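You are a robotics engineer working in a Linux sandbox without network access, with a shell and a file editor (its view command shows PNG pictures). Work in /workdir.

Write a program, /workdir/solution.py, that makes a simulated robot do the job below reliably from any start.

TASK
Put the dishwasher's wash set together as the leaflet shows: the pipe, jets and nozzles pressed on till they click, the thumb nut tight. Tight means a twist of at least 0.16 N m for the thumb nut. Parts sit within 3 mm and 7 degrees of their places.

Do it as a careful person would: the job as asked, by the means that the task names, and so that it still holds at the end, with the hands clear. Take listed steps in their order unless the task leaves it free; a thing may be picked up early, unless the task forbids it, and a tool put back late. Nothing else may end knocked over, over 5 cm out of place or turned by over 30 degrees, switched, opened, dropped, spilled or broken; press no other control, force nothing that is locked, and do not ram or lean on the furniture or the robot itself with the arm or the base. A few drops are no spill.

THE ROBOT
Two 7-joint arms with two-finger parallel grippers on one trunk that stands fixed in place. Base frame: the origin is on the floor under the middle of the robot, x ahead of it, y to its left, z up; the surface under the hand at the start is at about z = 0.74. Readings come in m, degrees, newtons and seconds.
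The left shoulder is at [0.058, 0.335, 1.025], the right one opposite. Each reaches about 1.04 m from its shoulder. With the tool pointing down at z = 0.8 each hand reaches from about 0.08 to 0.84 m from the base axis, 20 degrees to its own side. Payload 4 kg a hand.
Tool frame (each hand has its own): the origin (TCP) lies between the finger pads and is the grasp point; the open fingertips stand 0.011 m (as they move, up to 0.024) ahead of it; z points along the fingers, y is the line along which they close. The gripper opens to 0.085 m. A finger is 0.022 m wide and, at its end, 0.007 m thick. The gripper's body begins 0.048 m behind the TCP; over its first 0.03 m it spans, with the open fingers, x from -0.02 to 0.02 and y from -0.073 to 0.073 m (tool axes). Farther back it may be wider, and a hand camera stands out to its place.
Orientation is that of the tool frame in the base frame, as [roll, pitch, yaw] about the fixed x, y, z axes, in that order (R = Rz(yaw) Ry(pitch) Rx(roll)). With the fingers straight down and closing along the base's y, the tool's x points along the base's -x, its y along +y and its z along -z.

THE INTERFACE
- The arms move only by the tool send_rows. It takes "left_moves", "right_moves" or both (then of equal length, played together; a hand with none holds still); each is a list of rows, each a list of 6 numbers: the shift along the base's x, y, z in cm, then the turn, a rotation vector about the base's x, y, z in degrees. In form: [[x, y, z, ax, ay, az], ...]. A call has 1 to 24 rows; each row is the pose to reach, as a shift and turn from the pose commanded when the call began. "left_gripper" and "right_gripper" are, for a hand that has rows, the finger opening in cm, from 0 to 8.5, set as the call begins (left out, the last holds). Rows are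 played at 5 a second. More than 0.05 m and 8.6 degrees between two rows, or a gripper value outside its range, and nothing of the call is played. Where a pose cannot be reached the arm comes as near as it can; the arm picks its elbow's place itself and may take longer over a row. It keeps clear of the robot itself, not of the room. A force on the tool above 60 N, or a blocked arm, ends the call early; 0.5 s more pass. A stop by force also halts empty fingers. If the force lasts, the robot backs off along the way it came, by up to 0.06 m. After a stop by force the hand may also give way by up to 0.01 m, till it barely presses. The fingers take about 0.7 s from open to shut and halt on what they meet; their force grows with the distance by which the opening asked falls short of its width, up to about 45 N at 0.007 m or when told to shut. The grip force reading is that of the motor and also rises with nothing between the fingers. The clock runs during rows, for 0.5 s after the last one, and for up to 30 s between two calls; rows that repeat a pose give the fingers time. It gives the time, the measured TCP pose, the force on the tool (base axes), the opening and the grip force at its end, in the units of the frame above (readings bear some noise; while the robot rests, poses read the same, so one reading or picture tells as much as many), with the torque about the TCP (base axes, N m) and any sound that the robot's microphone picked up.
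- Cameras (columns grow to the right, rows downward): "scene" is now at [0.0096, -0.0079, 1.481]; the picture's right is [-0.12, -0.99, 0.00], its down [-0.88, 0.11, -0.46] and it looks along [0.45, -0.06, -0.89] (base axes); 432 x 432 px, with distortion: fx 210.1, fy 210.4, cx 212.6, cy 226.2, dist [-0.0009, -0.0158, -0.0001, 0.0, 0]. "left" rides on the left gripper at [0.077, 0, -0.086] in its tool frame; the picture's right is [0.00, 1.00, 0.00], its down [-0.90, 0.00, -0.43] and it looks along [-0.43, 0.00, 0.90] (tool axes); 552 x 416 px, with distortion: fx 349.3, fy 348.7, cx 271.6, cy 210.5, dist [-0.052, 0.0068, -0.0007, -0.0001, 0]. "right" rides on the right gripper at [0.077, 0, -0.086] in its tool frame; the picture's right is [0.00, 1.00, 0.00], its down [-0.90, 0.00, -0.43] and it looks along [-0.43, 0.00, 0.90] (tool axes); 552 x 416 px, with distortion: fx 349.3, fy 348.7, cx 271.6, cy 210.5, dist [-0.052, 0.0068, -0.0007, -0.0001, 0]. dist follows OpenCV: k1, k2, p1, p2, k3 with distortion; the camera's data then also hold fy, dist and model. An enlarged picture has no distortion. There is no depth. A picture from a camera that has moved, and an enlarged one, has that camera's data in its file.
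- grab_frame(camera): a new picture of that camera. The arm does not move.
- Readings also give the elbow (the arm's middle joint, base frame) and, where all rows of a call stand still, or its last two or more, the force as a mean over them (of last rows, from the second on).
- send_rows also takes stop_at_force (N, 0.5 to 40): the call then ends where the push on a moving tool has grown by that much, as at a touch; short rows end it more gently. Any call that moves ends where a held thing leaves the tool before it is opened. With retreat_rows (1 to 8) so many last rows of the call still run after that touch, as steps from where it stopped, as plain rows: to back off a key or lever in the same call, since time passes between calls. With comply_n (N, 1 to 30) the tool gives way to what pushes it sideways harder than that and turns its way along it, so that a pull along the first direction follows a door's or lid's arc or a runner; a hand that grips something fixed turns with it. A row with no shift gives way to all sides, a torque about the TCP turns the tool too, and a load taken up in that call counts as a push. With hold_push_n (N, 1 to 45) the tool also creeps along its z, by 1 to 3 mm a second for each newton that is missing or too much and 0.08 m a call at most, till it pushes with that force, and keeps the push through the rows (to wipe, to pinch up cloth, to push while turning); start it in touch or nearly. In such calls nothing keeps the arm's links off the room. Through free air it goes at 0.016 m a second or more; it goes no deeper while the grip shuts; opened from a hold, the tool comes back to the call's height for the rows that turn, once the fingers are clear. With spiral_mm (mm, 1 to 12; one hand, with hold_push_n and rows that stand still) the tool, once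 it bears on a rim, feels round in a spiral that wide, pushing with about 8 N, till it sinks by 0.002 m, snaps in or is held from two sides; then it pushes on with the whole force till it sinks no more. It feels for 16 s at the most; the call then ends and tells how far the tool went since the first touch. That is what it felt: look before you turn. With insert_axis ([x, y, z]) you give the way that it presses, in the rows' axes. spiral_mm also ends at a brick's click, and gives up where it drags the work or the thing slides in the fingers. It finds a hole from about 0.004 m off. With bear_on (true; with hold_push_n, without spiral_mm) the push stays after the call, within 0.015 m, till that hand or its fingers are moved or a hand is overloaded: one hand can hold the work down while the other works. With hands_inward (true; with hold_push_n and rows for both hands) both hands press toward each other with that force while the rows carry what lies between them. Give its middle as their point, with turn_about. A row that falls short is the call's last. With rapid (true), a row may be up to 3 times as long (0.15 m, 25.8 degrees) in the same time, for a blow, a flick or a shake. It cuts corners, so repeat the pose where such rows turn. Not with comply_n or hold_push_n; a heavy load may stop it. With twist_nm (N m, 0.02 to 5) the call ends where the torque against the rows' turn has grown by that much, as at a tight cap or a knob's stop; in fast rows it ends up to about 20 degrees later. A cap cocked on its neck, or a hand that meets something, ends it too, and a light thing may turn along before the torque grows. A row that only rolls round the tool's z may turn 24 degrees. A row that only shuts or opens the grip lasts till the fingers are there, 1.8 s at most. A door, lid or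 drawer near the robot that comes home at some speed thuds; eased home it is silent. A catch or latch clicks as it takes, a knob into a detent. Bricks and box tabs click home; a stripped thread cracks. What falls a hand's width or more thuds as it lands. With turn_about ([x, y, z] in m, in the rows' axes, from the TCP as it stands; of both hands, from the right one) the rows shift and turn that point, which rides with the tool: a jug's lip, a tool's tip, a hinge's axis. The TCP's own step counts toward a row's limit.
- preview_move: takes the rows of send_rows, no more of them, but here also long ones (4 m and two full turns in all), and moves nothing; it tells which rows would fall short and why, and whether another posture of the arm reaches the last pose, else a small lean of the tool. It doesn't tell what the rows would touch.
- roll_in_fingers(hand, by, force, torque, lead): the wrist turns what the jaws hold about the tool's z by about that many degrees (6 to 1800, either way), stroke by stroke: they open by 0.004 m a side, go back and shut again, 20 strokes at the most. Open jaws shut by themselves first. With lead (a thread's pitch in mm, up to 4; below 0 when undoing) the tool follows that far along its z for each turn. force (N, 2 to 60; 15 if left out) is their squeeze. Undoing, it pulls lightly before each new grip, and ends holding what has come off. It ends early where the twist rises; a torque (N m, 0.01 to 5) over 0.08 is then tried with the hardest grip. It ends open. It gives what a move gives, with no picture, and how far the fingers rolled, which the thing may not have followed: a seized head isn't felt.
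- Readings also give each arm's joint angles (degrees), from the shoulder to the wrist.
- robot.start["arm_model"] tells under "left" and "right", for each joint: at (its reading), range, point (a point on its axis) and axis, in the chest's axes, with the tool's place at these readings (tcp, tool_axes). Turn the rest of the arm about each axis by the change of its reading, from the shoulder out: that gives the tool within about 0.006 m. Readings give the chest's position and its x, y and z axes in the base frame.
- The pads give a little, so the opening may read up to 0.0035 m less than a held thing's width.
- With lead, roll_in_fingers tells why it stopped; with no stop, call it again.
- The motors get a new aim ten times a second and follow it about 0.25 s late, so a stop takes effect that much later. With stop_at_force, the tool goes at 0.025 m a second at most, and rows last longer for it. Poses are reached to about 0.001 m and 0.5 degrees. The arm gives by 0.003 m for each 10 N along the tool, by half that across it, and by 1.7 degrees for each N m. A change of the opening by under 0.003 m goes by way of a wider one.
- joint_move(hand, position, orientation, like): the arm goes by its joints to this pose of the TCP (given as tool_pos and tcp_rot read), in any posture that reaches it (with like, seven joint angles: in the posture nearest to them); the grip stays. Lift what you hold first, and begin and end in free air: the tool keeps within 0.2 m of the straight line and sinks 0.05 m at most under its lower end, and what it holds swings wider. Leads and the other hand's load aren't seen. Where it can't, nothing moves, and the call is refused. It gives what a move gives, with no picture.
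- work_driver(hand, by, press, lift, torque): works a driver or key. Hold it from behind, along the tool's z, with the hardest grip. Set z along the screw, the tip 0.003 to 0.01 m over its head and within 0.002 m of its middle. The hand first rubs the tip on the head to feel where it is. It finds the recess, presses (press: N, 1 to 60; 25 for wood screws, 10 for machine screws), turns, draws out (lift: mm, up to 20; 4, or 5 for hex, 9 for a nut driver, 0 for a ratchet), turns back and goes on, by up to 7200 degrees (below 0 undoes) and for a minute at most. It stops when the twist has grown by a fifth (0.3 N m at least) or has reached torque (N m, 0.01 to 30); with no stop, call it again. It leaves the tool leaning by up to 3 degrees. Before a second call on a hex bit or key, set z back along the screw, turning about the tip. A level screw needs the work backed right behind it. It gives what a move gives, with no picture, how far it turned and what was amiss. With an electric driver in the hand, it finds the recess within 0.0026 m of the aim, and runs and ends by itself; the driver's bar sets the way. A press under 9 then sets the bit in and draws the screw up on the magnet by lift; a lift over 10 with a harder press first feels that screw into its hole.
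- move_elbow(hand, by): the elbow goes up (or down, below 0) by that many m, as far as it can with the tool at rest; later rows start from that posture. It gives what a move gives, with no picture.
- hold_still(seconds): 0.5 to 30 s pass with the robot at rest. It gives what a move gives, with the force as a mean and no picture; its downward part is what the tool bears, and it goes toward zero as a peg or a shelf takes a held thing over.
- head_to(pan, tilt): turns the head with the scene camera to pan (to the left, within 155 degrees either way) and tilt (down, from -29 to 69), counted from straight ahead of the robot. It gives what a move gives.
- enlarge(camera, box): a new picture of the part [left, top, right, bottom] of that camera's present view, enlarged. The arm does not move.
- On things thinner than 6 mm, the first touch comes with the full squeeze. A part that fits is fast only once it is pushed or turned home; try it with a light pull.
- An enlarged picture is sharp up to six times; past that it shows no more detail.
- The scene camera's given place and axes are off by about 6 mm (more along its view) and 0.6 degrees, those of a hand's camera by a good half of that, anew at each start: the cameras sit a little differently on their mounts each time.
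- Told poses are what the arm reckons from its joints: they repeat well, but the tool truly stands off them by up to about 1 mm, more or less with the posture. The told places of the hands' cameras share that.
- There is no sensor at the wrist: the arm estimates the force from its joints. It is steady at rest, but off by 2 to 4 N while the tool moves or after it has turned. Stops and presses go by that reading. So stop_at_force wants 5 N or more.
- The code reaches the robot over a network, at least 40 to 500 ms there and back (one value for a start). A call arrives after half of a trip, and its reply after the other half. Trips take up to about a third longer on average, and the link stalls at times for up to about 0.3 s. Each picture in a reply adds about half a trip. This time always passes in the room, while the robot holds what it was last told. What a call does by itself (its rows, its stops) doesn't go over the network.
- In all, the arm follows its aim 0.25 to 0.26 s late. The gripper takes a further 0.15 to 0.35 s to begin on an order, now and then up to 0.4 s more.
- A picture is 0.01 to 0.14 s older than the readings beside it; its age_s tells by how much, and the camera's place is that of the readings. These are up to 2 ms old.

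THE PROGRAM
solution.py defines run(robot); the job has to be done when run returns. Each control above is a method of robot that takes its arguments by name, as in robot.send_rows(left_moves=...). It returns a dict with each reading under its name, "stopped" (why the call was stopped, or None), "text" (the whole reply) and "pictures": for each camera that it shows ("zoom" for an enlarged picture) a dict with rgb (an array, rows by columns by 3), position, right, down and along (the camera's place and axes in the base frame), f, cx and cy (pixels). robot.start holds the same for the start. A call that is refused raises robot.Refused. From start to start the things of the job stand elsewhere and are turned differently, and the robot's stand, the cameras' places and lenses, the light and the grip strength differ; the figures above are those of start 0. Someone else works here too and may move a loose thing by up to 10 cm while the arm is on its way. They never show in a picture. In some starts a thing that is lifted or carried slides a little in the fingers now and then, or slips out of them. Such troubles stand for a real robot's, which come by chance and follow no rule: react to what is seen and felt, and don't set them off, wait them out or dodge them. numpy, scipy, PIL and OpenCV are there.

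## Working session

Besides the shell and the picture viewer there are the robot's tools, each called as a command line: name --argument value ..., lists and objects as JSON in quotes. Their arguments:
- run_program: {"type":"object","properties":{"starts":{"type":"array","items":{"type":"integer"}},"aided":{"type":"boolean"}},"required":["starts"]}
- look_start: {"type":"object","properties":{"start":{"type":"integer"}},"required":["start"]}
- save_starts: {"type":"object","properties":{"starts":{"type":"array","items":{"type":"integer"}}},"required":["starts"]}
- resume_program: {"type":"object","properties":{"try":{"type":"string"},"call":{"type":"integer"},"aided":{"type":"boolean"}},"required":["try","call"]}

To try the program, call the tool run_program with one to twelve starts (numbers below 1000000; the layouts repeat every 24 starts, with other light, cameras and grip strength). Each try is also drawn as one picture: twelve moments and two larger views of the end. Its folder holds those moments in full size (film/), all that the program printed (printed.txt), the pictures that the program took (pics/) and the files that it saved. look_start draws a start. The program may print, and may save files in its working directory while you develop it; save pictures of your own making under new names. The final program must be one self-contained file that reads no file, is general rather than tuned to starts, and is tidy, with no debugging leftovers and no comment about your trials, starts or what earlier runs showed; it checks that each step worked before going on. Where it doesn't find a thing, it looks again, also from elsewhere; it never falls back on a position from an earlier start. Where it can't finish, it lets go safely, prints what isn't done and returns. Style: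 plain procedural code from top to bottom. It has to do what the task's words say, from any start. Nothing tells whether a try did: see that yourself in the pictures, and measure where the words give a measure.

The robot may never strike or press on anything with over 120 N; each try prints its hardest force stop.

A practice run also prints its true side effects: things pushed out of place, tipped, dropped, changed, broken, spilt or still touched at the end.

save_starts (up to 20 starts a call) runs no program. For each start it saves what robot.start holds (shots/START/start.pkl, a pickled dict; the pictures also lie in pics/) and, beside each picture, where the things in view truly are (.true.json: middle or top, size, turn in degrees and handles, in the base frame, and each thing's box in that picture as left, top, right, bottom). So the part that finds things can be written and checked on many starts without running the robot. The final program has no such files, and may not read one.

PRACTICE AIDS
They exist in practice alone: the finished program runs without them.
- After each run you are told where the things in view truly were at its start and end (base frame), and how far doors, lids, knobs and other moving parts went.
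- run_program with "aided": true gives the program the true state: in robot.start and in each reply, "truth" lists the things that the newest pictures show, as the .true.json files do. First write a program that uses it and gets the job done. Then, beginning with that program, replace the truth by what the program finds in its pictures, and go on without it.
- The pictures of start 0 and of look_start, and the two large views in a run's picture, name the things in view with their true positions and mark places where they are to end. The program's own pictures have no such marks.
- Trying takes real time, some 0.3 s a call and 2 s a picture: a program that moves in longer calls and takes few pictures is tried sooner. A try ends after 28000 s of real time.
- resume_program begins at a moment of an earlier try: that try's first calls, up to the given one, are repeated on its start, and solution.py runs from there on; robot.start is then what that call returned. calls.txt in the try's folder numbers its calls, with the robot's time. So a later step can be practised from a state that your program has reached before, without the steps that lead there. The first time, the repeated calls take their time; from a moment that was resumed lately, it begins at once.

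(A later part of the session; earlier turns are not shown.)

```bash
cd /workdir && python dev/build.py dev && wc -l src/*.py solution.py && cat dev/build.py
```

```text
2306 lines
   298 src/1_geometry.py
   297 src/2_pictures.py
   357 src/3_finding.py
   254 src/4_motion.py
   113 src/5_survey.py
   330 src/6_planning.py
   500 src/7_handling.py
    93 src/8_job.py
    62 src/9_debug.py
  2305 solution.py
  4609 total
# build.py final | dev [extra.py ...] [state=runs/x/stateNNN.pkl]
import glob,sys,base64
mode=sys.argv[1]
s=''.join(open(p).read() for p in sorted(glob.glob('/workdir/src/[1-8]_*.py')))
if mode=='final':
    s='\n'.join(l for l in s.split('\n') if not l.rstrip().endswith('#dbg')).rstrip()+'\n';assert 'dbg' not in s.lower()
else:
    s+='\n'+open('/workdir/src/9_debug.py').read()
    for a in sys.argv[2:]:
        if a.startswith('state='): 
            import pickle,zlib,os
            pics=pickle.load(open(os.path.dirname(a[6:])+'/calls.pkl','rb'))['pictures']
            s+='\nSTATE=%r\n'%base64.b64encode(zlib.compress(pickle.dumps((pickle.load(open(a[6:],'rb')),{k:dict(p,rgb=p['rgb']*0) for k,p in pics.items()}))))
        else: s+='\n'+open(a).read()
compile(s,'solution.py','exec');open('/workdir/solution.py','w').write(s);print(len(s.split('\n')),'lines')
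```

run_program --starts '[108,109,110,111,112,113]'

```text
start 108: the program ran to its end; ended at 945 s after 428 calls; force stops 0; side effects: none; picture: runs/044_start108/film.png
truly, at the start (base frame, m): sump plate middle [0.669, -0.032, 0.844], turned -82.0 degrees; filter basket middle [0.505, 0.401, 0.768], turned 152.0 degrees; filter basket middle [0.467, -0.38, 0.768], turned -64.0 degrees; bearing ring middle [0.675, 0.412, 0.745], turned 32.0 degrees; wash arm middle [0.476, 0.177, 0.752], turned 83.0 degrees; spacer middle [0.74, 0.25, 0.752], turned -56.0 degrees; rinse arm middle [0.563, -0.271, 0.75], turned 1.0 degrees; overflow pipe middle [0.676, -0.372, 0.771], turned 125.0 degrees; wash jet middle [0.521, -0.105, 0.748], turned 171.0 degrees; wash jet middle [0.449, -0.073, 0.748], turned -138.0 degrees; wash jet middle [0.622, 0.206, 0.748], turned -22.0 degrees; rinse nozzle middle [0.864, -0.22, 0.748], turned -50.0 degrees; rinse nozzle middle [0.595, -0.459, 0.748], turned -96.0 degrees; rinse nozzle middle [0.459, -0.12, 0.748], turned -32.0 degrees; thumb nut middle [0.583, -0.39, 0.748], turned 90.0 degrees
truly, at the end (base frame, m): sump plate middle [0.669, -0.032, 0.844], turned -82.0 degrees; filter basket middle [0.614, 0.071, 0.782], turned 98.0 degrees; filter basket middle [0.644, -0.147, 0.782], turned -82.0 degrees; wash arm middle [0.688, -0.029, 0.88], turned 98.0 degrees; rinse arm middle [0.689, -0.029, 0.926], turned 8.0 degrees; overflow pipe middle [0.611, -0.04, 0.821], turned 178.0 degrees; wash jet middle [0.697, -0.094, 0.893], turned -122.0 degrees; wash jet middle [0.705, -0.153, 0.893], turned -146.0 degrees; wash jet middle [0.68, 0.035, 0.893], turned 30.0 degrees; wash jet middle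 [0.671, 0.094, 0.893], turned -11.0 degrees; rinse nozzle middle [0.746, -0.021, 0.939], turned -42.0 degrees; rinse nozzle middle [0.578, -0.045, 0.939], turned -59.0 degrees; rinse nozzle middle [0.8, -0.013, 0.939], turned -119.0 degrees; rinse nozzle middle [0.631, -0.038, 0.939], turned -11.0 degrees; thumb nut middle [0.688, -0.029, 0.943], turned 158.0 degrees
The wash set is assembled.

start 109: the program ran to its end; ended at 764 s after 374 calls; force stops 0; side effects: none; picture: runs/044_start109/film.png
truly, at the start (base frame, m): sump plate middle [0.54, -0.04, 0.844], turned -90.0 degrees; filter basket middle [0.691, -0.051, 0.768], turned 107.0 degrees; filter basket middle [0.764, -0.211, 0.768], turned -23.0 degrees; bearing ring middle [0.54, 0.38, 0.745], turned 17.0 degrees; wash arm middle [0.522, 0.227, 0.752], turned 12.0 degrees; spacer middle [0.396, 0.096, 0.752], turned -144.0 degrees; rinse arm middle [0.57, -0.26, 0.75], turned -2.0 degrees; overflow pipe middle [0.492, -0.512, 0.771], turned 36.0 degrees; wash jet middle [0.479, 0.328, 0.748], turned -97.0 degrees; wash jet middle [0.653, 0.345, 0.748], turned 24.0 degrees; wash jet middle [0.58, 0.445, 0.748], turned 80.0 degrees; wash jet middle [0.816, 0.044, 0.748], turned -86.0 degrees; rinse nozzle middle [0.674, -0.129, 0.748], turned 154.0 degrees; rinse nozzle middle [0.563, -0.37, 0.748], turned 46.0 degrees; rinse nozzle middle [0.414, -0.414, 0.748], turned -174.0 degrees; thumb nut middle [0.468, -0.428, 0.748], turned -23.0 degrees
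truly, at the end (base frame, m): sump plate middle [0.54, -0.04, 0.844], turned -90.0 degrees; filter basket middle [0.5, 0.069, 0.782], turned -90.0 degrees; filter basket middle [0.499, -0.151, 0.782], turned 90.0 degrees; wash arm middle [0.56, -0.04, 0.88], turned -90.0 degrees; spacer middle [0.56, -0.041, 0.904], turned -175.0 degrees; rinse arm middle [0.56, -0.04, 0.926], turned -180.0 degrees; overflow pipe middle [0.482, -0.04, 0.821], turned 110.0 degrees; wash jet middle [0.559, -0.105, 0.893], turned -82.0 degrees; wash jet middle [0.561, 0.085, 0.893], turned -7.0 degrees; wash jet middle [0.559, -0.165, 0.893], turned 52.0 degrees; wash jet middle [0.56, 0.025, 0.893], turned -132.0 degrees; rinse nozzle middle [0.502, -0.041, 0.939], turned 171.0 degrees; thumb nut middle [0.56, -0.04, 0.943], turned 23.0 degrees
The wash set is assembled.

start 110: the program ran to its end; ended at 791 s after 394 calls; force stops 0; side effects: none; picture: runs/044_start110/film.png
truly, at the start (base frame, m): sump plate middle [0.652, 0.004, 0.844], turned 93.0 degrees; filter basket middle [0.754, 0.491, 0.768], turned -3.0 degrees; filter basket middle [0.522, -0.303, 0.768], turned 86.0 degrees; bearing ring middle [0.879, 0.245, 0.745], turned -79.0 degrees; wash arm middle [0.634, 0.295, 0.752], turned 1.0 degrees; spacer middle [0.58, 0.394, 0.752], turned -29.0 degrees; rinse arm middle [0.82, 0.053, 0.75], turned -88.0 degrees; overflow pipe middle [0.693, -0.355, 0.771], turned -37.0 degrees; wash jet middle [0.552, 0.447, 0.748], turned -27.0 degrees; wash jet middle [0.724, 0.361, 0.748], turned 60.0 degrees; wash jet middle [0.568, 0.492, 0.748], turned -133.0 degrees; wash jet middle [0.518, 0.501, 0.748], turned 177.0 degrees; rinse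 nozzle middle [0.523, -0.203, 0.748], turned -43.0 degrees; rinse nozzle middle [0.582, -0.314, 0.748], turned -130.0 degrees; rinse nozzle middle [0.602, -0.257, 0.748], turned 57.0 degrees; rinse nozzle middle [0.651, -0.22, 0.748], turned -76.0 degrees
truly, at the end (base frame, m): sump plate middle [0.652, 0.004, 0.844], turned 93.0 degrees; filter basket middle [0.687, 0.116, 0.782], turned -88.0 degrees; filter basket middle [0.697, -0.103, 0.782], turned 93.0 degrees; wash arm middle [0.632, 0.003, 0.88], turned -87.0 degrees; spacer middle [0.632, 0.003, 0.904], turned -27.0 degrees; rinse arm middle [0.632, 0.003, 0.926], turned 3.0 degrees; overflow pipe middle [0.71, 0.007, 0.821], turned -4.0 degrees; wash jet middle [0.629, 0.068, 0.893], turned -54.0 degrees; wash jet middle [0.636, -0.062, 0.893], turned 49.0 degrees; wash jet middle [0.64, -0.122, 0.893], turned -146.0 degrees; wash jet middle [0.625, 0.128, 0.893], turned 135.0 degrees; rinse nozzle middle [0.574, 0.0, 0.939], turned -29.0 degrees; rinse nozzle middle [0.69, 0.006, 0.939], turned -122.0 degrees; thumb nut middle [0.632, 0.003, 0.943], turned 55.0 degrees
The wash set is assembled.

start 111: the program ran to its end; ended at 769 s after 390 calls; force stops 0; side effects: none; picture: runs/044_start111/film.png
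truly, at the start (base frame, m): sump plate middle [0.498, -0.035, 0.844], turned -93.0 degrees; filter basket middle [0.581, 0.419, 0.768], turned -6.0 degrees; filter basket middle [0.487, -0.498, 0.768], turned -26.0 degrees; bearing ring middle [0.458, 0.534, 0.745], turned 63.0 degrees; wash arm middle [0.628, 0.226, 0.752], turned -163.0 degrees; spacer middle [0.35, 0.397, 0.752], turned -102.0 degrees; rinse arm middle [0.669, -0.122, 0.75], turned 97.0 degrees; overflow pipe middle [0.565, -0.499, 0.771], turned -96.0 degrees; wash jet middle [0.336, 0.09, 0.748], turned 72.0 degrees; wash jet middle [0.71, 0.382, 0.748], turned -143.0 degrees; wash jet middle [0.517, 0.385, 0.748], turned 108.0 degrees; wash jet middle [0.366, 0.195, 0.748], turned 55.0 degrees; rinse nozzle middle [0.748, -0.31, 0.748], turned -66.0 degrees; rinse nozzle middle [0.529, -0.375, 0.748], turned 86.0 degrees; rinse nozzle middle [0.471, -0.249, 0.748], turned 3.0 degrees; thumb nut middle [0.338, -0.202, 0.748], turned -152.0 degrees
truly, at the end (base frame, m): sump plate middle [0.498, -0.035, 0.844], turned -93.0 degrees; filter basket middle [0.463, 0.078, 0.782], turned -93.0 degrees; filter basket middle [0.451, -0.142, 0.782], turned 87.0 degrees; wash arm middle [0.518, -0.036, 0.88], turned 87.0 degrees; spacer middle [0.518, -0.035, 0.904], turned -138.0 degrees; rinse arm middle [0.517, -0.036, 0.926], turned -3.0 degrees; overflow pipe middle [0.44, -0.032, 0.821], turned -24.0 degrees; wash jet middle [0.521, 0.029, 0.893], turned 82.0 degrees; wash jet middle [0.51, -0.16, 0.893], turned -180.0 degrees; wash jet middle [0.525, 0.089, 0.893], turned 76.0 degrees; wash jet middle [0.514, -0.1, 0.893], turned 23.0 degrees; rinse nozzle middle [0.629, -0.042, 0.939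], turned -38.0 degrees; rinse nozzle middle [0.406, -0.029, 0.939], turned 126.0 degrees; rinse nozzle middle [0.46, -0.032, 0.939], turned 58.0 degrees; rinse nozzle middle [0.575, -0.039, 0.939], turned -131.0 degrees; thumb nut middle [0.518, -0.036, 0.943], turned -146.0 degrees
The wash set is assembled.

start 112: the program ran to its end; ended at 950 s after 441 calls; force stops 0; side effects: none; picture: runs/044_start112/film.png
truly, at the start (base frame, m): sump plate middle [0.432, -0.082, 0.844], turned -93.0 degrees; filter basket middle [0.688, 0.284, 0.768], turned 25.0 degrees; filter basket middle [0.706, -0.409, 0.768], turned -170.0 degrees; bearing ring middle [0.42, 0.437, 0.745], turned 82.0 degrees; wash arm middle [0.594, 0.163, 0.752], turned 0.0 degrees; spacer middle [0.505, 0.355, 0.752], turned 142.0 degrees; rinse arm middle [0.755, -0.195, 0.75], turned -20.0 degrees; overflow pipe middle [0.512, -0.445, 0.771], turned -19.0 degrees; wash jet middle [0.617, 0.213, 0.748], turned 69.0 degrees; wash jet middle [0.602, 0.28, 0.748], turned 133.0 degrees; wash jet middle [0.557, 0.349, 0.748], turned 10.0 degrees; wash jet middle [0.572, -0.03, 0.748], turned 52.0 degrees; rinse nozzle middle [0.545, -0.588, 0.748], turned -85.0 degrees; rinse nozzle middle [0.46, -0.332, 0.748], turned -91.0 degrees; thumb nut middle [0.53, -0.347, 0.748], turned 39.0 degrees
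truly, at the end (base frame, m): sump plate middle [0.432, -0.082, 0.844], turned -93.0 degrees; filter basket middle [0.399, 0.031, 0.782], turned -93.0 degrees; filter basket middle [0.385, -0.189, 0.782], turned -94.0 degrees; wash arm middle [0.452, -0.083, 0.88], turned -93.0 degrees; spacer middle [0.452, -0.083, 0.904], turned 96.0 degrees; rinse arm middle [0.452, -0.083, 0.926], turned -4.0 degrees; overflow pipe middle [0.374, -0.078, 0.821], turned 22.0 degrees; wash jet middle [0.448, -0.148, 0.893], turned 37.0 degrees; wash jet middle [0.458, 0.042, 0.893], turned 100.0 degrees; wash jet middle [0.445, -0.208, 0.893], turned -83.0 degrees; wash jet middle [0.455, -0.018, 0.893], turned -10.0 degrees; rinse nozzle middle [0.394, -0.08, 0.939], turned 136.0 degrees; thumb nut middle [0.452, -0.083, 0.943], turned 80.0 degrees
The wash set is assembled.

start 113: the program ran to its end; ended at 717 s after 363 calls; force stops 0; side effects: none; picture: runs/044_start113/film.png
truly, at the start (base frame, m): sump plate middle [0.434, 0.417, 0.844], turned -24.0 degrees; filter basket middle [0.281, 0.733, 0.768], turned 73.0 degrees; filter basket middle [0.454, 0.114, 0.768], turned 144.0 degrees; bearing ring middle [0.516, 0.816, 0.745], turned 139.0 degrees; wash arm middle [0.382, 0.63, 0.752], turned 0.0 degrees; spacer middle [0.616, 0.695, 0.752], turned 40.0 degrees; rinse arm middle [0.454, 0.203, 0.75], turned 7.0 degrees; overflow pipe middle [0.328, 0.084, 0.771], turned -174.0 degrees; wash jet middle [0.526, 0.71, 0.748], turned -161.0 degrees; wash jet middle [0.624, 0.637, 0.748], turned -72.0 degrees; wash jet middle [0.346, 0.871, 0.748], turned -88.0 degrees; wash jet middle [0.414, 0.725, 0.748], turned 141.0 degrees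; rinse nozzle middle [0.431, 0.026, 0.748], turned -119.0 degrees; rinse nozzle middle [0.28, 0.19, 0.748], turned 94.0 degrees; rinse nozzle middle [0.285, 0.133, 0.748], turned -81.0 degrees; rinse nozzle middle [0.471, -0.03, 0.748], turned 79.0 degrees
truly, at the end (base frame, m): sump plate middle [0.434, 0.417, 0.844], turned -24.0 degrees; filter basket middle [0.316, 0.426, 0.782], turned -25.0 degrees; filter basket middle [0.517, 0.336, 0.782], turned 155.0 degrees; wash arm middle [0.442, 0.435, 0.88], turned -24.0 degrees; spacer middle [0.442, 0.434, 0.904], turned 14.0 degrees; rinse arm middle [0.442, 0.435, 0.926], turned 65.0 degrees; overflow pipe middle [0.41, 0.364, 0.821], turned -124.0 degrees; wash jet middle [0.328, 0.486, 0.893], turned -170.0 degrees; wash jet middle [0.501, 0.408, 0.893], turned -81.0 degrees; wash jet middle [0.556, 0.384, 0.893], turned -142.0 degrees; wash jet middle [0.382, 0.461, 0.893], turned 118.0 degrees; rinse nozzle middle [0.395, 0.333, 0.939], turned -95.0 degrees; rinse nozzle middle [0.418, 0.382, 0.939], turned -169.0 degrees; rinse nozzle middle [0.466, 0.488, 0.939], turned -11.0 degrees; rinse nozzle middle [0.489, 0.537, 0.939], turned 134.0 degrees; thumb nut middle [0.442, 0.435, 0.943], turned 133.0 degrees
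The wash set is assembled.
```

```bash
cd /workdir && cat src/1_geometry.py src/2_pictures.py
```

```text
"""Put the dishwasher's wash set together with a two-armed robot.

The head camera surveys the table. Each hand camera is calibrated on the sump plate and then
measures every part before it is gripped, while it is held and after it has been seated.

Lengths are in metres and angles in degrees; only the drawings of the things are in millimetres.
A hand's pose is [x, y, z, yaw, tilt]: yaw is the direction of its camera side, and a positive tilt
swings the fingers toward that side. A thing's place is a 4 x 4 frame at the middle of its
underside; the plate's frame is at the middle of its top, with x along its length.
"""
from itertools import islice, product

import cv2
import numpy as np
from scipy import ndimage
from scipy.spatial.transform import Rotation

MM = 0.001
TABLE_Z, TABLE_HALF = 0.74, np.array([0.378, 0.65])
SIDE = {"left": 1, "right": -1}
SHOULDER = {hand: np.array([0.058, 0.335 * side, 1.025]) for hand, side in SIDE.items()}
UPPER_ARM, FOREARM, WRIST_TO_TCP = 0.4208, 0.3143, 0.3095
CAMERA_POSITION, CAMERA_PITCH = (0.077, 0.0, -0.086), 25.5
WIDE_OPEN = 0.085
FINGER_PLAY = 0.012
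HOVER, TRAVEL_TOP = 0.07, TABLE_Z + 0.38
AMPLE_ROOM = 0.03
WALL_GAP = 0.2
SURE = 0.85
TILTS, STEEP_TILTS = (0, 10, -10, 20, -20, 28, -28, 36, 44), (-38, 52, 60)
TILT_RANGE = (-42, 60)

PLATE_HALF, PLATE_HEIGHT = np.array([165, 95]) * MM, 49 * MM
SPINDLE = (0, 20)
SOCKET = (0, -58)
HOLES = [(-110, -40), (110, -40)]

# body: (radius, height) profiles of the turned pieces; top, underside: circles that show there;
# bar: half length, half width at the hub and at the end, height; studs: distances from the hub;
# grip: width, and height of the fingertips; entry: how far the part travels into its seat;
# seat: how high its underside then is above the plate; rests: how it may lean when it has fallen;
# rolls: how far a spray arm may then be turned about its length.
PARTS = {
    "basket": dict(body=[[(19, 0), (21.3, 3), (21.3, 35)], [(27.7, 35.5), (27.7, 38.2)]], top=[(17, 38.4)],
                   colour="red", grip=(9, 42), entry=35, seat=-35, rests=(79, 143)),
    "pipe": dict(body=[[(13, 0), (13.7, 2), (13.7, 15)], [(16.9, 15), (16.9, 61), (16, 62)]],
                 top=[(10.3, 61.3)], underside=[(10.8, 0)],
                 colour="grey", grip=(34, 34), entry=10, seat=1.5, rests=(90, 180), clicks=True),
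    "ring": dict(body=[[(15.2, 0), (15.9, 0.8), (15.9, 9.2), (15.2, 10)]],
                 top=[(6.3, 9.2)], underside=[(6.3, 0.8)],
                 colour="white", grip=(32, 1.5), entry=91, seat=69, rests=(90,), reversible=True),
    "wash arm": dict(body=[[(21, 0), (21, 24)]], top=[(20.25, 24), (7.1, 24)], underside=[(6.8, 0)],
                     bar=(150, 16, 10.7, 16), studs=(65, 125), stud=(4.5, 23), slant=12,
                     colour="steel", grip=(42, 9), entry=81, seat=79, rests=(10, 20), rolls=(90, 180)),
    "jet": dict(body=[[(9.4, 0.2), (9.55, 12.6), (4.7, 17)]], top=[(2.85, 17)], underside=[(4.8, 0.8)],
                colour="blue", grip=(19, 2.5), entry=7, seat=95, rests=(90, 137, 180), clicks=True),
    "spacer": dict(body=[[(11.3, 0), (12, 0.7), (12, 23.3), (11.3, 24)]],
                   top=[(6.3, 23.2)], underside=[(6.3, 0.8)],
                   colour="black", grip=(24, 8), entry=57, seat=103, rests=(90,), reversible=True),
    "rinse arm": dict(body=[[(16, 0), (16, 18)]], top=[(15.2, 18), (7.1, 18)], underside=[(6.8, 0)],
                      bar=(140, 7, 7, 14), studs=(58, 112), stud=(3, 21), slant=25,
                      colour="steel", grip=(32, 3), entry=33, seat=127, rests=(10, 20), rolls=(90, 167)),
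    "nozzle": dict(body=[[(6.95, 0.2), (7.09, 12.4), (3.4, 16.8)]], top=[(2.07, 16.8)], underside=[(3.3, 0.8)],
                   colour="yellow", grip=(14, 2.5), entry=7, seat=141, rests=(90, 130, 180), clicks=True),
    "nut": dict(body=[[(8.5, 0), (8.5, 5)], [(14.5, 5), (14.5, 15), (13.8, 15.6)]],
                top=[(14, 15.5), (4.35, 15.6)], underside=[(8.5, 0), (4.35, 0)],
                colour="yellow", grip=(29, 5), entry=7, seat=153, rests=(40, 90, 180)),
}
ARMS = {"wash arm": 0, "rinse arm": 90}
CARRIER = {"jet": "wash arm", "nozzle": "rinse arm"}
STEPS = [(kind, index) for kind in PARTS for index in range({"basket": 2, "jet": 4, "nozzle": 4}.get(kind, 1))]
NUT_TRAVEL, NUT_PITCH, NUT_TWIST = 7 * MM, 1.25 * MM, 0.35

# What the program knows at the moment; run() fills it.
world = {}


# ---------------------------------------------------------------- frames and shapes

def wrap(angle, period=360):
    return (angle + period / 2) % period - period / 2


def heading(vector):
    return np.degrees(np.arctan2(vector[1], vector[0]))


def toward(angle):
    angle = np.radians(angle)
    return np.stack([np.cos(angle), np.sin(angle), 0 * angle], -1)


def unit(vectors):
    return vectors / (np.linalg.norm(vectors, axis=-1, keepdims=True) + 1e-12)


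def frame(position=(0, 0, 0), yaw=0.0, pitch=0.0):
    (cy, cp), (sy, sp) = np.cos(np.radians([yaw, pitch])), np.sin(np.radians([yaw, pitch]))
    return np.array([[cy * cp, -sy, -cy * sp, position[0]], [sy * cp, cy, -sy * sp, position[1]],
                     [sp, 0, cp, position[2]], [0, 0, 0, 1]])


def nudge(shift=(0, 0, 0), turn=(0, 0, 0)):
    """The frame of a shift and a rotation vector, or the frames of many."""
    result = np.zeros(np.shape(turn)[:-1] + (4, 4)) + np.eye(4)
    result[..., :3, :3], result[..., :3, 3] = Rotation.from_rotvec(turn, degrees=True).as_matrix(), shift
    return result


def lean_of(place):
    return np.degrees(np.arccos(np.clip(place[2, 2], -1, 1)))


def moved(place, points):
    return np.asarray(points) @ place[:3, :3].T + place[:3, 3]


def tool_frame(pose):
    return frame(pose[:3], pose[3], pose[4]) * [1, -1, -1, 1]


def pose_of(tool):
    return np.array([*tool[:3, 3], heading([-tool[1, 1], tool[0, 1]]), heading([-tool[2, 2], tool[2, 0]])])


def raised(pose, height):
    return pose + [0, 0, height, 0, 0]


def between(a, b, step):
    a, b = np.array(a, float), np.array(b, float)
    return np.linspace(a, b, 2 + int(np.linalg.norm(b - a, axis=-1).max() / step))


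def turned(profile, centre=(0, 0)):
    """Surface points of a convex turned piece."""
    rings = np.vstack([between(a, b, 6) for a, b in zip(profile, profile[1:] + [(2, profile[-1][1])])])
    return np.vstack([r * toward(np.arange(0, 360, 10)) + [*centre, z] for r, z in rings]) * MM


def bar(length, near, far, bottom, top):
    """Surface points of a bar along x that tapers from its middle to both ends."""
    sections = [[(x, -w, bottom), (x, -w, top), (x, w, top), (x, w, bottom)]
                for x, w in [(-length, far), (0, near), (length, far)]]
    rails = np.vstack([between(a, b, 6) for a, b in zip(sections, sections[1:])])
    return np.vstack([between(rails[:, i], rails[:, i + 1], 6) for i in range(3)]).reshape(-1, 3) * MM


def on_leaflet(across, up):
    """Points on the leaflet's leaning board, measured from the middle of its lower edge."""
    across, up = np.meshgrid(across, up)
    return np.stack([0.512 * up, across, 0.859 * up], -1).reshape(-1, 3) * MM


def build_solids():
    """Every thing as a list of convex pieces."""
    solids = {kind: [turned(profile) for profile in part["body"]] for kind, part in PARTS.items()}
    solids["basket"].append(np.vstack([bar(21.3, 4, 4, 38, 54.5), bar(19.8, 2.5, 2.5, 54.5, 56)]))
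    for kind in ARMS:
        (length, near, far, top), (radius, height) = PARTS[kind]["bar"], PARTS[kind]["stud"]
        solids[kind].append(bar(length, near, far, 0, top))
        solids[kind] += [turned([(radius, top), (radius, height)], (end * x, 0))
                         for x in PARTS[kind]["studs"] for end in (-1, 1)]
    solids["plate"] = [bar(165, 95, 95, -4, 0), turned([(19, 0), (19, 11)], SOCKET),
                       turned([(15, 0), (15, 69)], SPINDLE), turned([(6, 69), (6, 146), (4, 160)], SPINDLE)]
    solids["plate"] += [turned([(11, -49), (8, -4)], (x, y)) for x in (-150, 150) for y in (-80, 80)]
    solids["leaflet"] = [on_leaflet(np.linspace(-215, 215, 40), np.linspace(0, 305, 28))]
    return solids


SOLIDS = build_solids()
FLAT_PIECES = [("plate", 0), ("wash arm", 1)]


def fingertip(gap):
    """How far the fingertips stand ahead of the TCP at this opening."""
    return np.sqrt(0.0571 ** 2 - (gap / 2 - 0.0049) ** 2) - 0.0325


def hand_boxes(gap):
    """The hand as boxes [low corner, high corner] in its tool frame, the two pads first."""
    tip, half = fingertip(gap), gap / 2
    fingers = [(0.011, half, half + 0.008, tip - 0.012, tip),
               (0.011, half, half + 0.016, tip - 0.028, tip - 0.012),
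               (0.012, half, half + 0.024, tip - 0.04, tip - 0.028),
               (0.02, half, half + 0.032, tip - 0.06, tip - 0.04),
               (0.02, half, min(half + 0.05, 0.075), -0.06, tip - 0.06)]
    boxes = [[(-x, min(side * near, side * far), back), (x, max(side * near, side * far), front)]
             for x, near, far, back, front in fingers for side in (-1, 1)]
    body = [(-0.02, 0.02, 0.062 + 0.14 * gap, -0.1, -0.048), (-0.038, 0.038, 0.038, -0.16, -0.083),
            (-0.046, 0.046, 0.046, -0.36, -0.14), (0.06, 0.1, 0.024, -0.115, -0.078),
            (0.03, 0.07, 0.01, -0.13, -0.098), (0.03, 0.08, 0.047, -0.165, -0.13),
            (-0.058, -0.03, 0.02, -0.12, -0.072)]
    return np.array(boxes + [[(x0, -y, back), (x1, y, front)] for x0, x1, y, back, front in body])


def corners(boxes):
    return np.stack([boxes[:, [i & 1, i >> 1 & 1, i >> 2], [0, 1, 2]] for i in range(8)], 1)


def arm_surface(hand, elbow, tool):
    """Surface points of the upper arm, the forearm and the hand, drawn generously."""
    wrist, palm = moved(tool, [(0, 0, -WRIST_TO_TCP), (0.015, 0, -0.075)])
    ball = np.vstack([np.cos(a) * toward(np.arange(0, 360, 30)) + [0, 0, np.sin(a)] for a in np.linspace(-1.3, 1.3, 5)])
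    links = [(SHOULDER[hand] + 0.075 * ball, elbow + 0.07 * ball), (elbow + 0.07 * ball, wrist + 0.06 * ball),
             (wrist + 0.06 * ball, palm + 0.11 * ball)]
    return [between(a, b, 0.03).reshape(-1, 3) for a, b in links]


def on_plate(hand, xy=(0, 0), height=0, yaw=0):
    """A place on the plate, where this hand has measured it."""
    return world["plate_for"].get(hand, world["plate"]) @ frame(np.array([*xy, height]) * MM, yaw)


def about_spindle(hand, turn, rise=0.0):
    """The motion that turns things about the spindle."""
    return on_plate(hand, SPINDLE) @ frame((0, 0, rise), turn) @ np.linalg.inv(on_plate(hand, SPINDLE))


def table_height():
    return world["plate"][2, 3] - PLATE_HEIGHT


def of_kind(kind, seated):
    return [thing for thing in world["things"] if thing["kind"] == kind and thing["seated"] == seated]


def nearest_loose(kind, place, within):
    ways = [(np.linalg.norm((thing["place"] - place)[:2, 3]), thing) for thing in of_kind(kind, False)]
    return min(ways + [(within, None)], key=lambda way: way[0])[1]


def body_of(kind):
    return SOLIDS[kind][:len(PARTS[kind]["body"])]


def radius_of(kind):
    return max(radius for profile in PARTS[kind]["body"] for radius, _ in profile) * MM


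def bounds_of(kind):
    return np.array([(points.min(0), points.max(0)) for points in SOLIDS[kind]])


def middle_of(kind, place):
    return moved(place, (0, 0, np.vstack(SOLIDS[kind])[:, 2].max() / 2))


def lowest_of(kind, place):
    return moved(place, np.vstack(SOLIDS[kind] if kind in ARMS else body_of(kind)))[:, 2].min()


def resting_place(kind, lean, roll=0):
    """The place of a part that leans on level ground, with its middle above the origin."""
    place = frame(pitch=lean) @ nudge(turn=(roll, 0, 0))
    return frame((*-middle_of(kind, place)[:2], -lowest_of(kind, place))) @ place


def roll_of(kind, place):
    """Whether a spray arm lies upright (0), on its side (90) or on its back (180)."""
    return 90 * round(abs(heading(place[2, [2, 1]])) / 90) if kind in ARMS else 0


def at_rest(kind, place, lean):
    """The place of the part on the same spot of the ground, with another lean."""
    spot = (*middle_of(kind, place)[:2], lowest_of(kind, place))
    return frame(spot, heading(place[:, 1]) - 90) @ resting_place(kind, lean)


def nearest_rest(kind, lean):
    return min((0, *PARTS[kind]["rests"]), key=lambda rest: abs(rest - lean))


def over_plate(points, border):
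    return (np.abs(moved(np.linalg.inv(world["plate"]), points)[..., :2]) < PLATE_HALF - border).all(-1)


def over_table(points, border):
    return (np.abs(moved(np.linalg.inv(world["table"]), points)[..., :2]) < TABLE_HALF - border).all(-1)


def has_fallen(kind, place):
    return lean_of(place) > (7 if kind == "basket" else 30)


def spins_freely(kind, place):
    """Whether the part looks the same from all sides at this place."""
    return kind != "basket" and kind not in ARMS and abs(place[2, 2]) > 0.9998


def remember(kind, place, seated=False, score=SURE, inspected=False):
    world["things"].append(dict(kind=kind, place=place, seated=seated, score=min(score, SURE) + inspected, inspected=inspected))


def forget(thing):
    world["things"] = [other for other in world["things"] if other is not thing]


# ---------------------------------------------------------------- readings and pictures

def command(name, **arguments):
    """Call the robot and keep its readings. A refused move counts as one that stopped at once."""
    try:
        reply = getattr(world["robot"], name)(**arguments)
    except world["robot"].Refused as refusal:
        dbg("REFUSED", name, refusal)  #dbg
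        return dict(stopped=str(refusal))
    if "left_tool_pos" in reply:
        world["reading"] = reply
    dbg_call(name, arguments, reply)  #dbg
    return reply


def reading(hand, name):
    return np.array(world["reading"][hand + "_" + name], float)


def wrist_roll(hand):
    return -SIDE[hand] * reading(hand, "joint angles")[6]


def tool_now(hand):
    tool = frame(reading(hand, "tool_pos"))
    tool[:3, :3] = Rotation.from_euler("xyz", reading(hand, "tcp_rot"), degrees=True).as_matrix()
    return tool


def camera_frame(view, correction):
    """Where the camera truly is: the correction holds its shift and turn on its mount, then the
    lean of what carries it."""
    carrier = view["carrier"].copy()
    carrier[:3, :3] = nudge(turn=correction[6:])[:3, :3] @ carrier[:3, :3]
    return carrier @ view["mount"] @ nudge(correction[:3], correction[3:6])


def corrected(view, correction=None):
    correction = world["correction"][view["camera"]] if correction is None else correction
    return dict(view, frame=camera_frame(view, correction))


def hand_view(hand, tool, gap=WIDE_OPEN):
    """The hand camera's view from this tool frame, still without a picture."""
    lens = world["robot"].start["pictures"][hand]
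    mount = frame(CAMERA_POSITION, 0, CAMERA_PITCH) @ frame(yaw=90)
    return corrected(dict(camera=hand, carrier=tool, mount=mount, f=lens["f"], size=lens["rgb"].shape[1::-1],
                          centre=np.array([lens["cx"], lens["cy"]]) - 0.5, robot=list(moved(tool, corners(hand_boxes(gap)[:11])))))


def take_picture(camera, box=None):
    """A new view, free of distortion; with a box, an enlarged one."""
    if box is None:
        picture = command("grab_frame", camera=camera)["pictures"][camera]
    else:
        picture = command("enlarge", camera=camera, box=[int(round(v)) for v in box])["pictures"]["zoom"]
    rgb, f, centre = np.ascontiguousarray(picture["rgb"]), picture["f"], np.array([picture["cx"], picture["cy"]]) - 0.5
    if "dist" in picture:
        lens, ideal = (np.array([[f, 0, centre[0]], [0, fy, centre[1]], [0, 0, 1]]) for fy in (picture["fy"], f))
        maps = cv2.initUndistortRectifyMap(lens, np.array(picture["dist"], float), None, ideal, rgb.shape[1::-1], cv2.CV_32F)
        rgb = cv2.remap(rgb, *maps, cv2.INTER_CUBIC, borderMode=cv2.BORDER_REPLICATE)
    if camera == "scene":
        view = dict(camera=camera, carrier=frame(picture["position"]), mount=frame(), robot=[])
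        view["carrier"][:3, :3] = np.transpose([picture["right"], picture["down"], picture["along"]])
    else:
        view = hand_view(camera, tool_now(camera), reading(camera, "finger_gap"))
    for hand in SIDE:
        if hand != camera:
            view["robot"] += arm_surface(hand, reading(hand, "elbow"), tool_now(hand))
    return corrected(dict(view, rgb=rgb, f=f, centre=centre, size=rgb.shape[1::-1]))


def take_close_up(hand, point, radius):
    """An enlarged view of what lies within this radius of a point."""
    view = hand_view(hand, tool_now(hand))
    size = np.array(view["size"])
    half = size * np.clip(radius * pixels_per_metre(view, point) / size[1], 0.1, 0.5)
    middle = np.clip(project(view, point), half, size - half)
    return take_picture(hand, [*(middle - half), *(middle + half)])


def project(view, points):
    local = (points - view["frame"][:3, 3]) @ view["frame"][:3, :3]
    return view["centre"] + view["f"] * local[..., :2] / np.maximum(local[..., 2:], 0.002)


def back_project(view, pixels, height):
    rays = np.insert((np.asarray(pixels, float) - view["centre"]) / view["f"], 2, 1, axis=-1) @ view["frame"][:3, :3].T
    return view["frame"][:3, 3] + rays * (height - view["frame"][2, 3]) / np.minimum(rays[..., 2:], -0.05)


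def pixels_per_metre(view, point):
    return view["f"] / np.linalg.norm(point - view["frame"][:3, 3])


def sample(image, pixels):
    """The image's values at these pixels, and 0 outside it."""
    grid = np.clip(pixels, -9, 30000).reshape(-1, pixels.shape[-2], 2).astype(np.float32)
    values = np.concatenate([cv2.remap(image, grid[i:i + 30000], None, cv2.INTER_LINEAR) for i in range(0, len(grid), 30000)])
    return values.reshape(pixels.shape[:-1] + image.shape[2:])


def blank_out(image, view, solids, margin=0.0):
    """Set the image to 0 where these convex solids show in it."""
    for points in solids:
        points = points[(points - view["frame"][:3, 3]) @ view["frame"][:3, 2] > 0.02]
        if len(points) > 2:
            hull = cv2.convexHull(np.round(np.clip(project(view, points), -20000, 20000)).astype(np.int32))
            cv2.fillConvexPoly(image, hull, 0)
            cv2.polylines(image, [hull], True, 0, 1 + int(2 * margin * pixels_per_metre(view, points.mean(0))))
    return image


def solids_of(things):
    return [moved(thing["place"], points) for thing in things for points in SOLIDS[thing["kind"]]]


def open_sight(view, solids=(), margin=0.0005):
    """1 where neither the robot nor these solids are in the way."""
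    sight = np.pad(np.ones((view["size"][1] - 8, view["size"][0] - 8), np.float32), 4)
    return blank_out(sight, view, [*view["robot"], *solids], margin)


# ---------------------------------------------------------------- fitting edges
# An outline is an array of tiny segments, each a pair of points on an edge.

def circle_outline(radius, height, centre=(0, 0), count=36):
    angles = np.linspace(0, 360, count, endpoint=False)[:, None] + [0, 0.1]
    return (radius * toward(angles) + [*centre, height]) * MM


def line_outline(a, b, step):
    points = between(a, b, step)[1:-1]
    return np.stack([points, points + 1e-3 * (np.array(b) - a)], 1) * MM


def rectangle_outline(x, y, height, step):
    points = [(-x, -y, height), (x, -y, height), (x, y, height), (-x, y, height)]
    return np.vstack([line_outline(points[i - 1], points[i], step) for i in range(4)])


def plate_outline():
    return np.vstack([rectangle_outline(165, 95, 0, 7)] + [circle_outline(22.7, 0, hole) for hole in HOLES])


def arm_outlines(kind, roll=0):
    """The edges of a spray arm that show from above: of its bar, of its studs and of its hub's round side."""
    (length, near, far, top), (radius, height) = PARTS[kind]["bar"], PARTS[kind]["stud"]
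    rails = {0: [(-1, top), (1, top)], 90: [(1, 0.7), (1, top - 0.7)], 180: [(-1, 0), (1, 0)]}[roll]
    rails = [line_outline((end * 26, side * near, z), (end * (length - 8), side * far, z), 3)
             for end in (-1, 1) for side, z in rails]
    xs, studs, rims = np.outer((-1, 1), PARTS[kind]["studs"]).flatten(), [], []
    if roll == 0:
        studs = [circle_outline(radius, height, (x, 0), 10) for x in xs]
    if roll == 90:
        studs = [line_outline((x, 0, top), (x, 0, height), 0.8) for side in (-0.9, 0.9) for x in xs + side * radius]
        rims = [circle_outline(*rim, count=120)[15:46] for rim in PARTS[kind]["body"][0]]
    return [np.reshape(edges, (-1, 2, 3)) for edges in (rails, studs, rims)]


def bar_outline(kind, roll=0):
    return np.vstack(arm_outlines(kind, roll))


def silhouette(view, pieces, place, count=60):
    """The outline that these convex pieces show against their background, in their own frame."""
    edges = []
    for piece in pieces:
        pixels = project(view, moved(place, piece)).astype(np.float32)
        hull = cv2.convexHull(pixels, returnPoints=False)[:, 0]
        loop = np.append(hull, hull[0])
        way = np.append(0, np.cumsum(np.linalg.norm(np.diff(pixels[loop], axis=0), axis=1)))
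        stops = way[-1] * (np.arange(count)[:, None] + [0, 0.2]) / count
        outline = np.stack([np.interp(stops, way, axis) for axis in piece[loop].T], -1)
        edges.append(clear_of(view, outline, place, [other for other in pieces if other is not piece]))
    return np.vstack(edges)


def clear_of(view, outline, place, pieces):
    """The segments of a part's outline that these pieces of it don't overlap in the picture."""
    for piece in pieces:
        hull = cv2.convexHull(project(view, moved(place, piece)).astype(np.float32))
        pixels = project(view, moved(place, outline[:, 0])).tolist()
        outline = outline[np.array([cv2.pointPolygonTest(hull, pixel, False) for pixel in pixels]) < 0]
    return outline


def stud_outline(view, kind, seat):
    """The edges of the stud on which a jet or nozzle sits."""
    radius, height = PARTS[CARRIER[kind]]["stud"][0], PARTS[kind]["entry"]
    profile = [(radius, 0), (radius, height - 0.8), (radius - 0.8, height)]
    return np.vstack([silhouette(view, [turned(profile)], seat), circle_outline(*profile[-1])])


def face_outline(view, kind, place, bevel=0.0):
    """The circles on that end of a part which faces the camera."""
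    rise = unit(moved(np.linalg.inv(place), view["frame"][:3, 3]))[2]
    circles = PARTS[kind]["top"] if rise > 0.3 else PARTS[kind].get("underside", []) if rise < -0.3 else []
    edges = [circle_outline(r + side * bevel, z - bevel) for (r, z), side in zip(circles, (1, -1))]
    return np.reshape(edges, (-1, 2, 3))


def part_outline(view, kind, place, bevel=0.0):
    """The edges of a part that can be relied on; the sides of steel parts mirror their surroundings."""
    face = face_outline(view, kind, place, bevel)
    if kind in ARMS:
        return np.vstack([bar_outline(kind, roll_of(kind, place))[::3], face])
    if kind == "basket" and not has_fallen(kind, place):
        handle = SOLIDS[kind][-1:]
        face = np.vstack([clear_of(view, face, place, handle), silhouette(view, handle, place)])
    return np.vstack([silhouette(view, body_of(kind), place), face])


def in_sight(view, outline, place, solids=()):
    return outline[sample(open_sight(view, solids), project(view, moved(place, outline[:, 0]))) > 0.99]


def edge_field(view, blur):
    """How sharply each pixel lies on an edge, as a vector at twice the angle of the edge's normal."""
    image = cv2.GaussianBlur(np.sqrt(view["rgb"].astype(np.float32) + 4), (0, 0), blur)
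    dx, dy = (cv2.Sobel(image, -1, *order) * blur / 8 for order in [(1, 0), (0, 1)])
    xx, yy, xy = (dx * dx).sum(2), (dy * dy).sum(2), (dx * dy).sum(2)
    scale = cv2.dilate(xx + yy, np.ones((2 * int(1.5 * blur) + 1,) * 2)) + 0.2 ** 2
    return np.dstack([xx - yy, 2 * xy]) / scale[..., None]


def edge_agreement(view, field, outline, places):
    """For each place, how well the outline lies along edges of the picture (1 at best)."""
    scores = []
    for some in np.array_split(np.asarray(places), 1 + len(places) // 2000):
        points = outline.reshape(-1, 3) @ some[:, :3, :3].transpose(0, 2, 1) + some[:, None, :3, 3]
        pixels = project(view, points).reshape(len(some), -1, 2, 2)
        tx, ty = np.moveaxis(unit(pixels[:, :, 1] - pixels[:, :, 0]), -1, 0)
        values = sample(field, pixels[:, :, 0])
        scores.append((values[..., 0] * (ty * ty - tx * tx) - values[..., 1] * 2 * tx * ty).mean(1))
    return np.concatenate(scores)


def nearest_edges(image, segments, window):
    """For each segment in the picture: its normal, the offset to the edge, and whether there is one."""
    along = unit(segments[:, 1] - segments[:, 0])
    normal = along[:, ::-1] * [1, -1]
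    steps = np.arange(-window - 1.5, window + 1.6, 0.5)
    line = segments[:, :1] + steps[:, None] * normal[:, None]
    profile = sum(sample(image, line + shift * along[:, None]) for shift in (-1.5, 0, 1.5)) / 3
    slope = np.linalg.norm(profile[:, 2:] - profile[:, :-2], axis=2)
    before, here, after, steps = slope[:, :-2], slope[:, 1:-1], slope[:, 2:], steps[2:-2]
    merit = np.sqrt(here) * (here >= before) * (here > after) * np.exp(-0.7 * (steps / window) ** 2)
    best = np.arange(len(segments)), merit.argmax(1)
    bend = np.minimum(before[best] - 2 * here[best] + after[best], -1e-6)
    offset = steps[best[1]] + 0.25 * np.clip((before[best] - after[best]) / bend, -1, 1)
    return normal, offset, (merit[best] > 0) & (here[best] > 2.5)


def fit_edges(views, segments, spread, windows):
    """Find the corrections x for which segments(x), one array for each view, lie on edges.

    spread tells how large each correction is likely to be, windows how many pixels are searched
    in each round. Returns x and the share of the segments that ended on an edge."""
    images = [cv2.GaussianBlur(view["rgb"].astype(np.float32), (0, 0), 0.9) for view in views]
    spread = np.array(spread, float)
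    x = np.zeros(len(spread))
    if min(map(len, segments(x))) < 12:
        return x, 0.0
    for window in windows:
        now = segments(x * spread)
        normal, offset, found = map(np.concatenate, zip(*[nearest_edges(*pair, window) for pair in zip(images, now)]))
        shifts = [np.vstack(segments((x + step) * spread)) - np.vstack(now) for step in 0.01 * np.eye(len(x))]
        jacobian = np.transpose([(shift[:, 0] * normal).sum(1) / 0.01 for shift in shifts])
        miss = offset
        for tolerance in window * np.array([1, 0.5, 0.3, 0.2, 0.2]):
            weighted = jacobian.T * found / (1 + (miss / tolerance) ** 2) / (0.4 * window) ** 2
            step = np.linalg.solve(weighted @ jacobian + np.eye(len(x)), weighted @ offset - x)
            miss = offset - jacobian @ step
        x = x + step
    dbg_fit(views, segments(x * spread), found & (np.abs(miss) < 0.6 * windows[-1]))  #dbg
    return x * spread, np.mean(found & (np.abs(miss) < 0.6 * windows[-1]))


def fit_place(view, outline, guesses, freedom):
    """Pick the best of the guessed places and refine it; returns the place and the fit's quality.

    freedom is the likely error of that guess: shifts along its axes, then turns about them."""
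    if len(outline) < 12:
        return guesses[0], 0.0
    scale = MM * pixels_per_metre(view, guesses[len(guesses) // 2][:3, 3])
    guess = guesses[np.argmax(edge_agreement(view, edge_field(view, max(1.0, 0.5 * scale)), outline, guesses))]
    windows = np.maximum(scale * np.array([1.5, 1, 0.7]), [3, 2.5, 2])
    x, quality = fit_edges([view], lambda x: [project(view, moved(guess @ nudge(x[:3], x[3:]), outline))], freedom, windows)
    return guess @ nudge(x[:3], x[3:]), quality


def spread_out(place, reach, step):
    steps = np.arange(-reach, reach + step / 2, step)
    return [frame((x, y, 0)) @ place for x in steps for y in steps]
```

```bash
cd /workdir && python dev/events.py 044 | cut -c1-900
```

```text
start108 noz2:miss tign:2/-7
start109 bas1:empty bas1:search pip0:miss pip0:spiral pip0:unseen@81 jet0:nostudx2 tign:2/-6.72
start110 :RECOVER@2 nut0:empty nut0:search tign:2/-6.36
start111 spa0:searchx2 tign:2/-7
start112 pip0:miss pip0:spiral noz2:miss noz2:nostud noz3:insp.96 noz3:relay noz3:missx4 noz3:unseen@327 tign:2/-7
start113 noz2:miss noz2:nostud noz2:miss noz3:miss tign:2/-7
```

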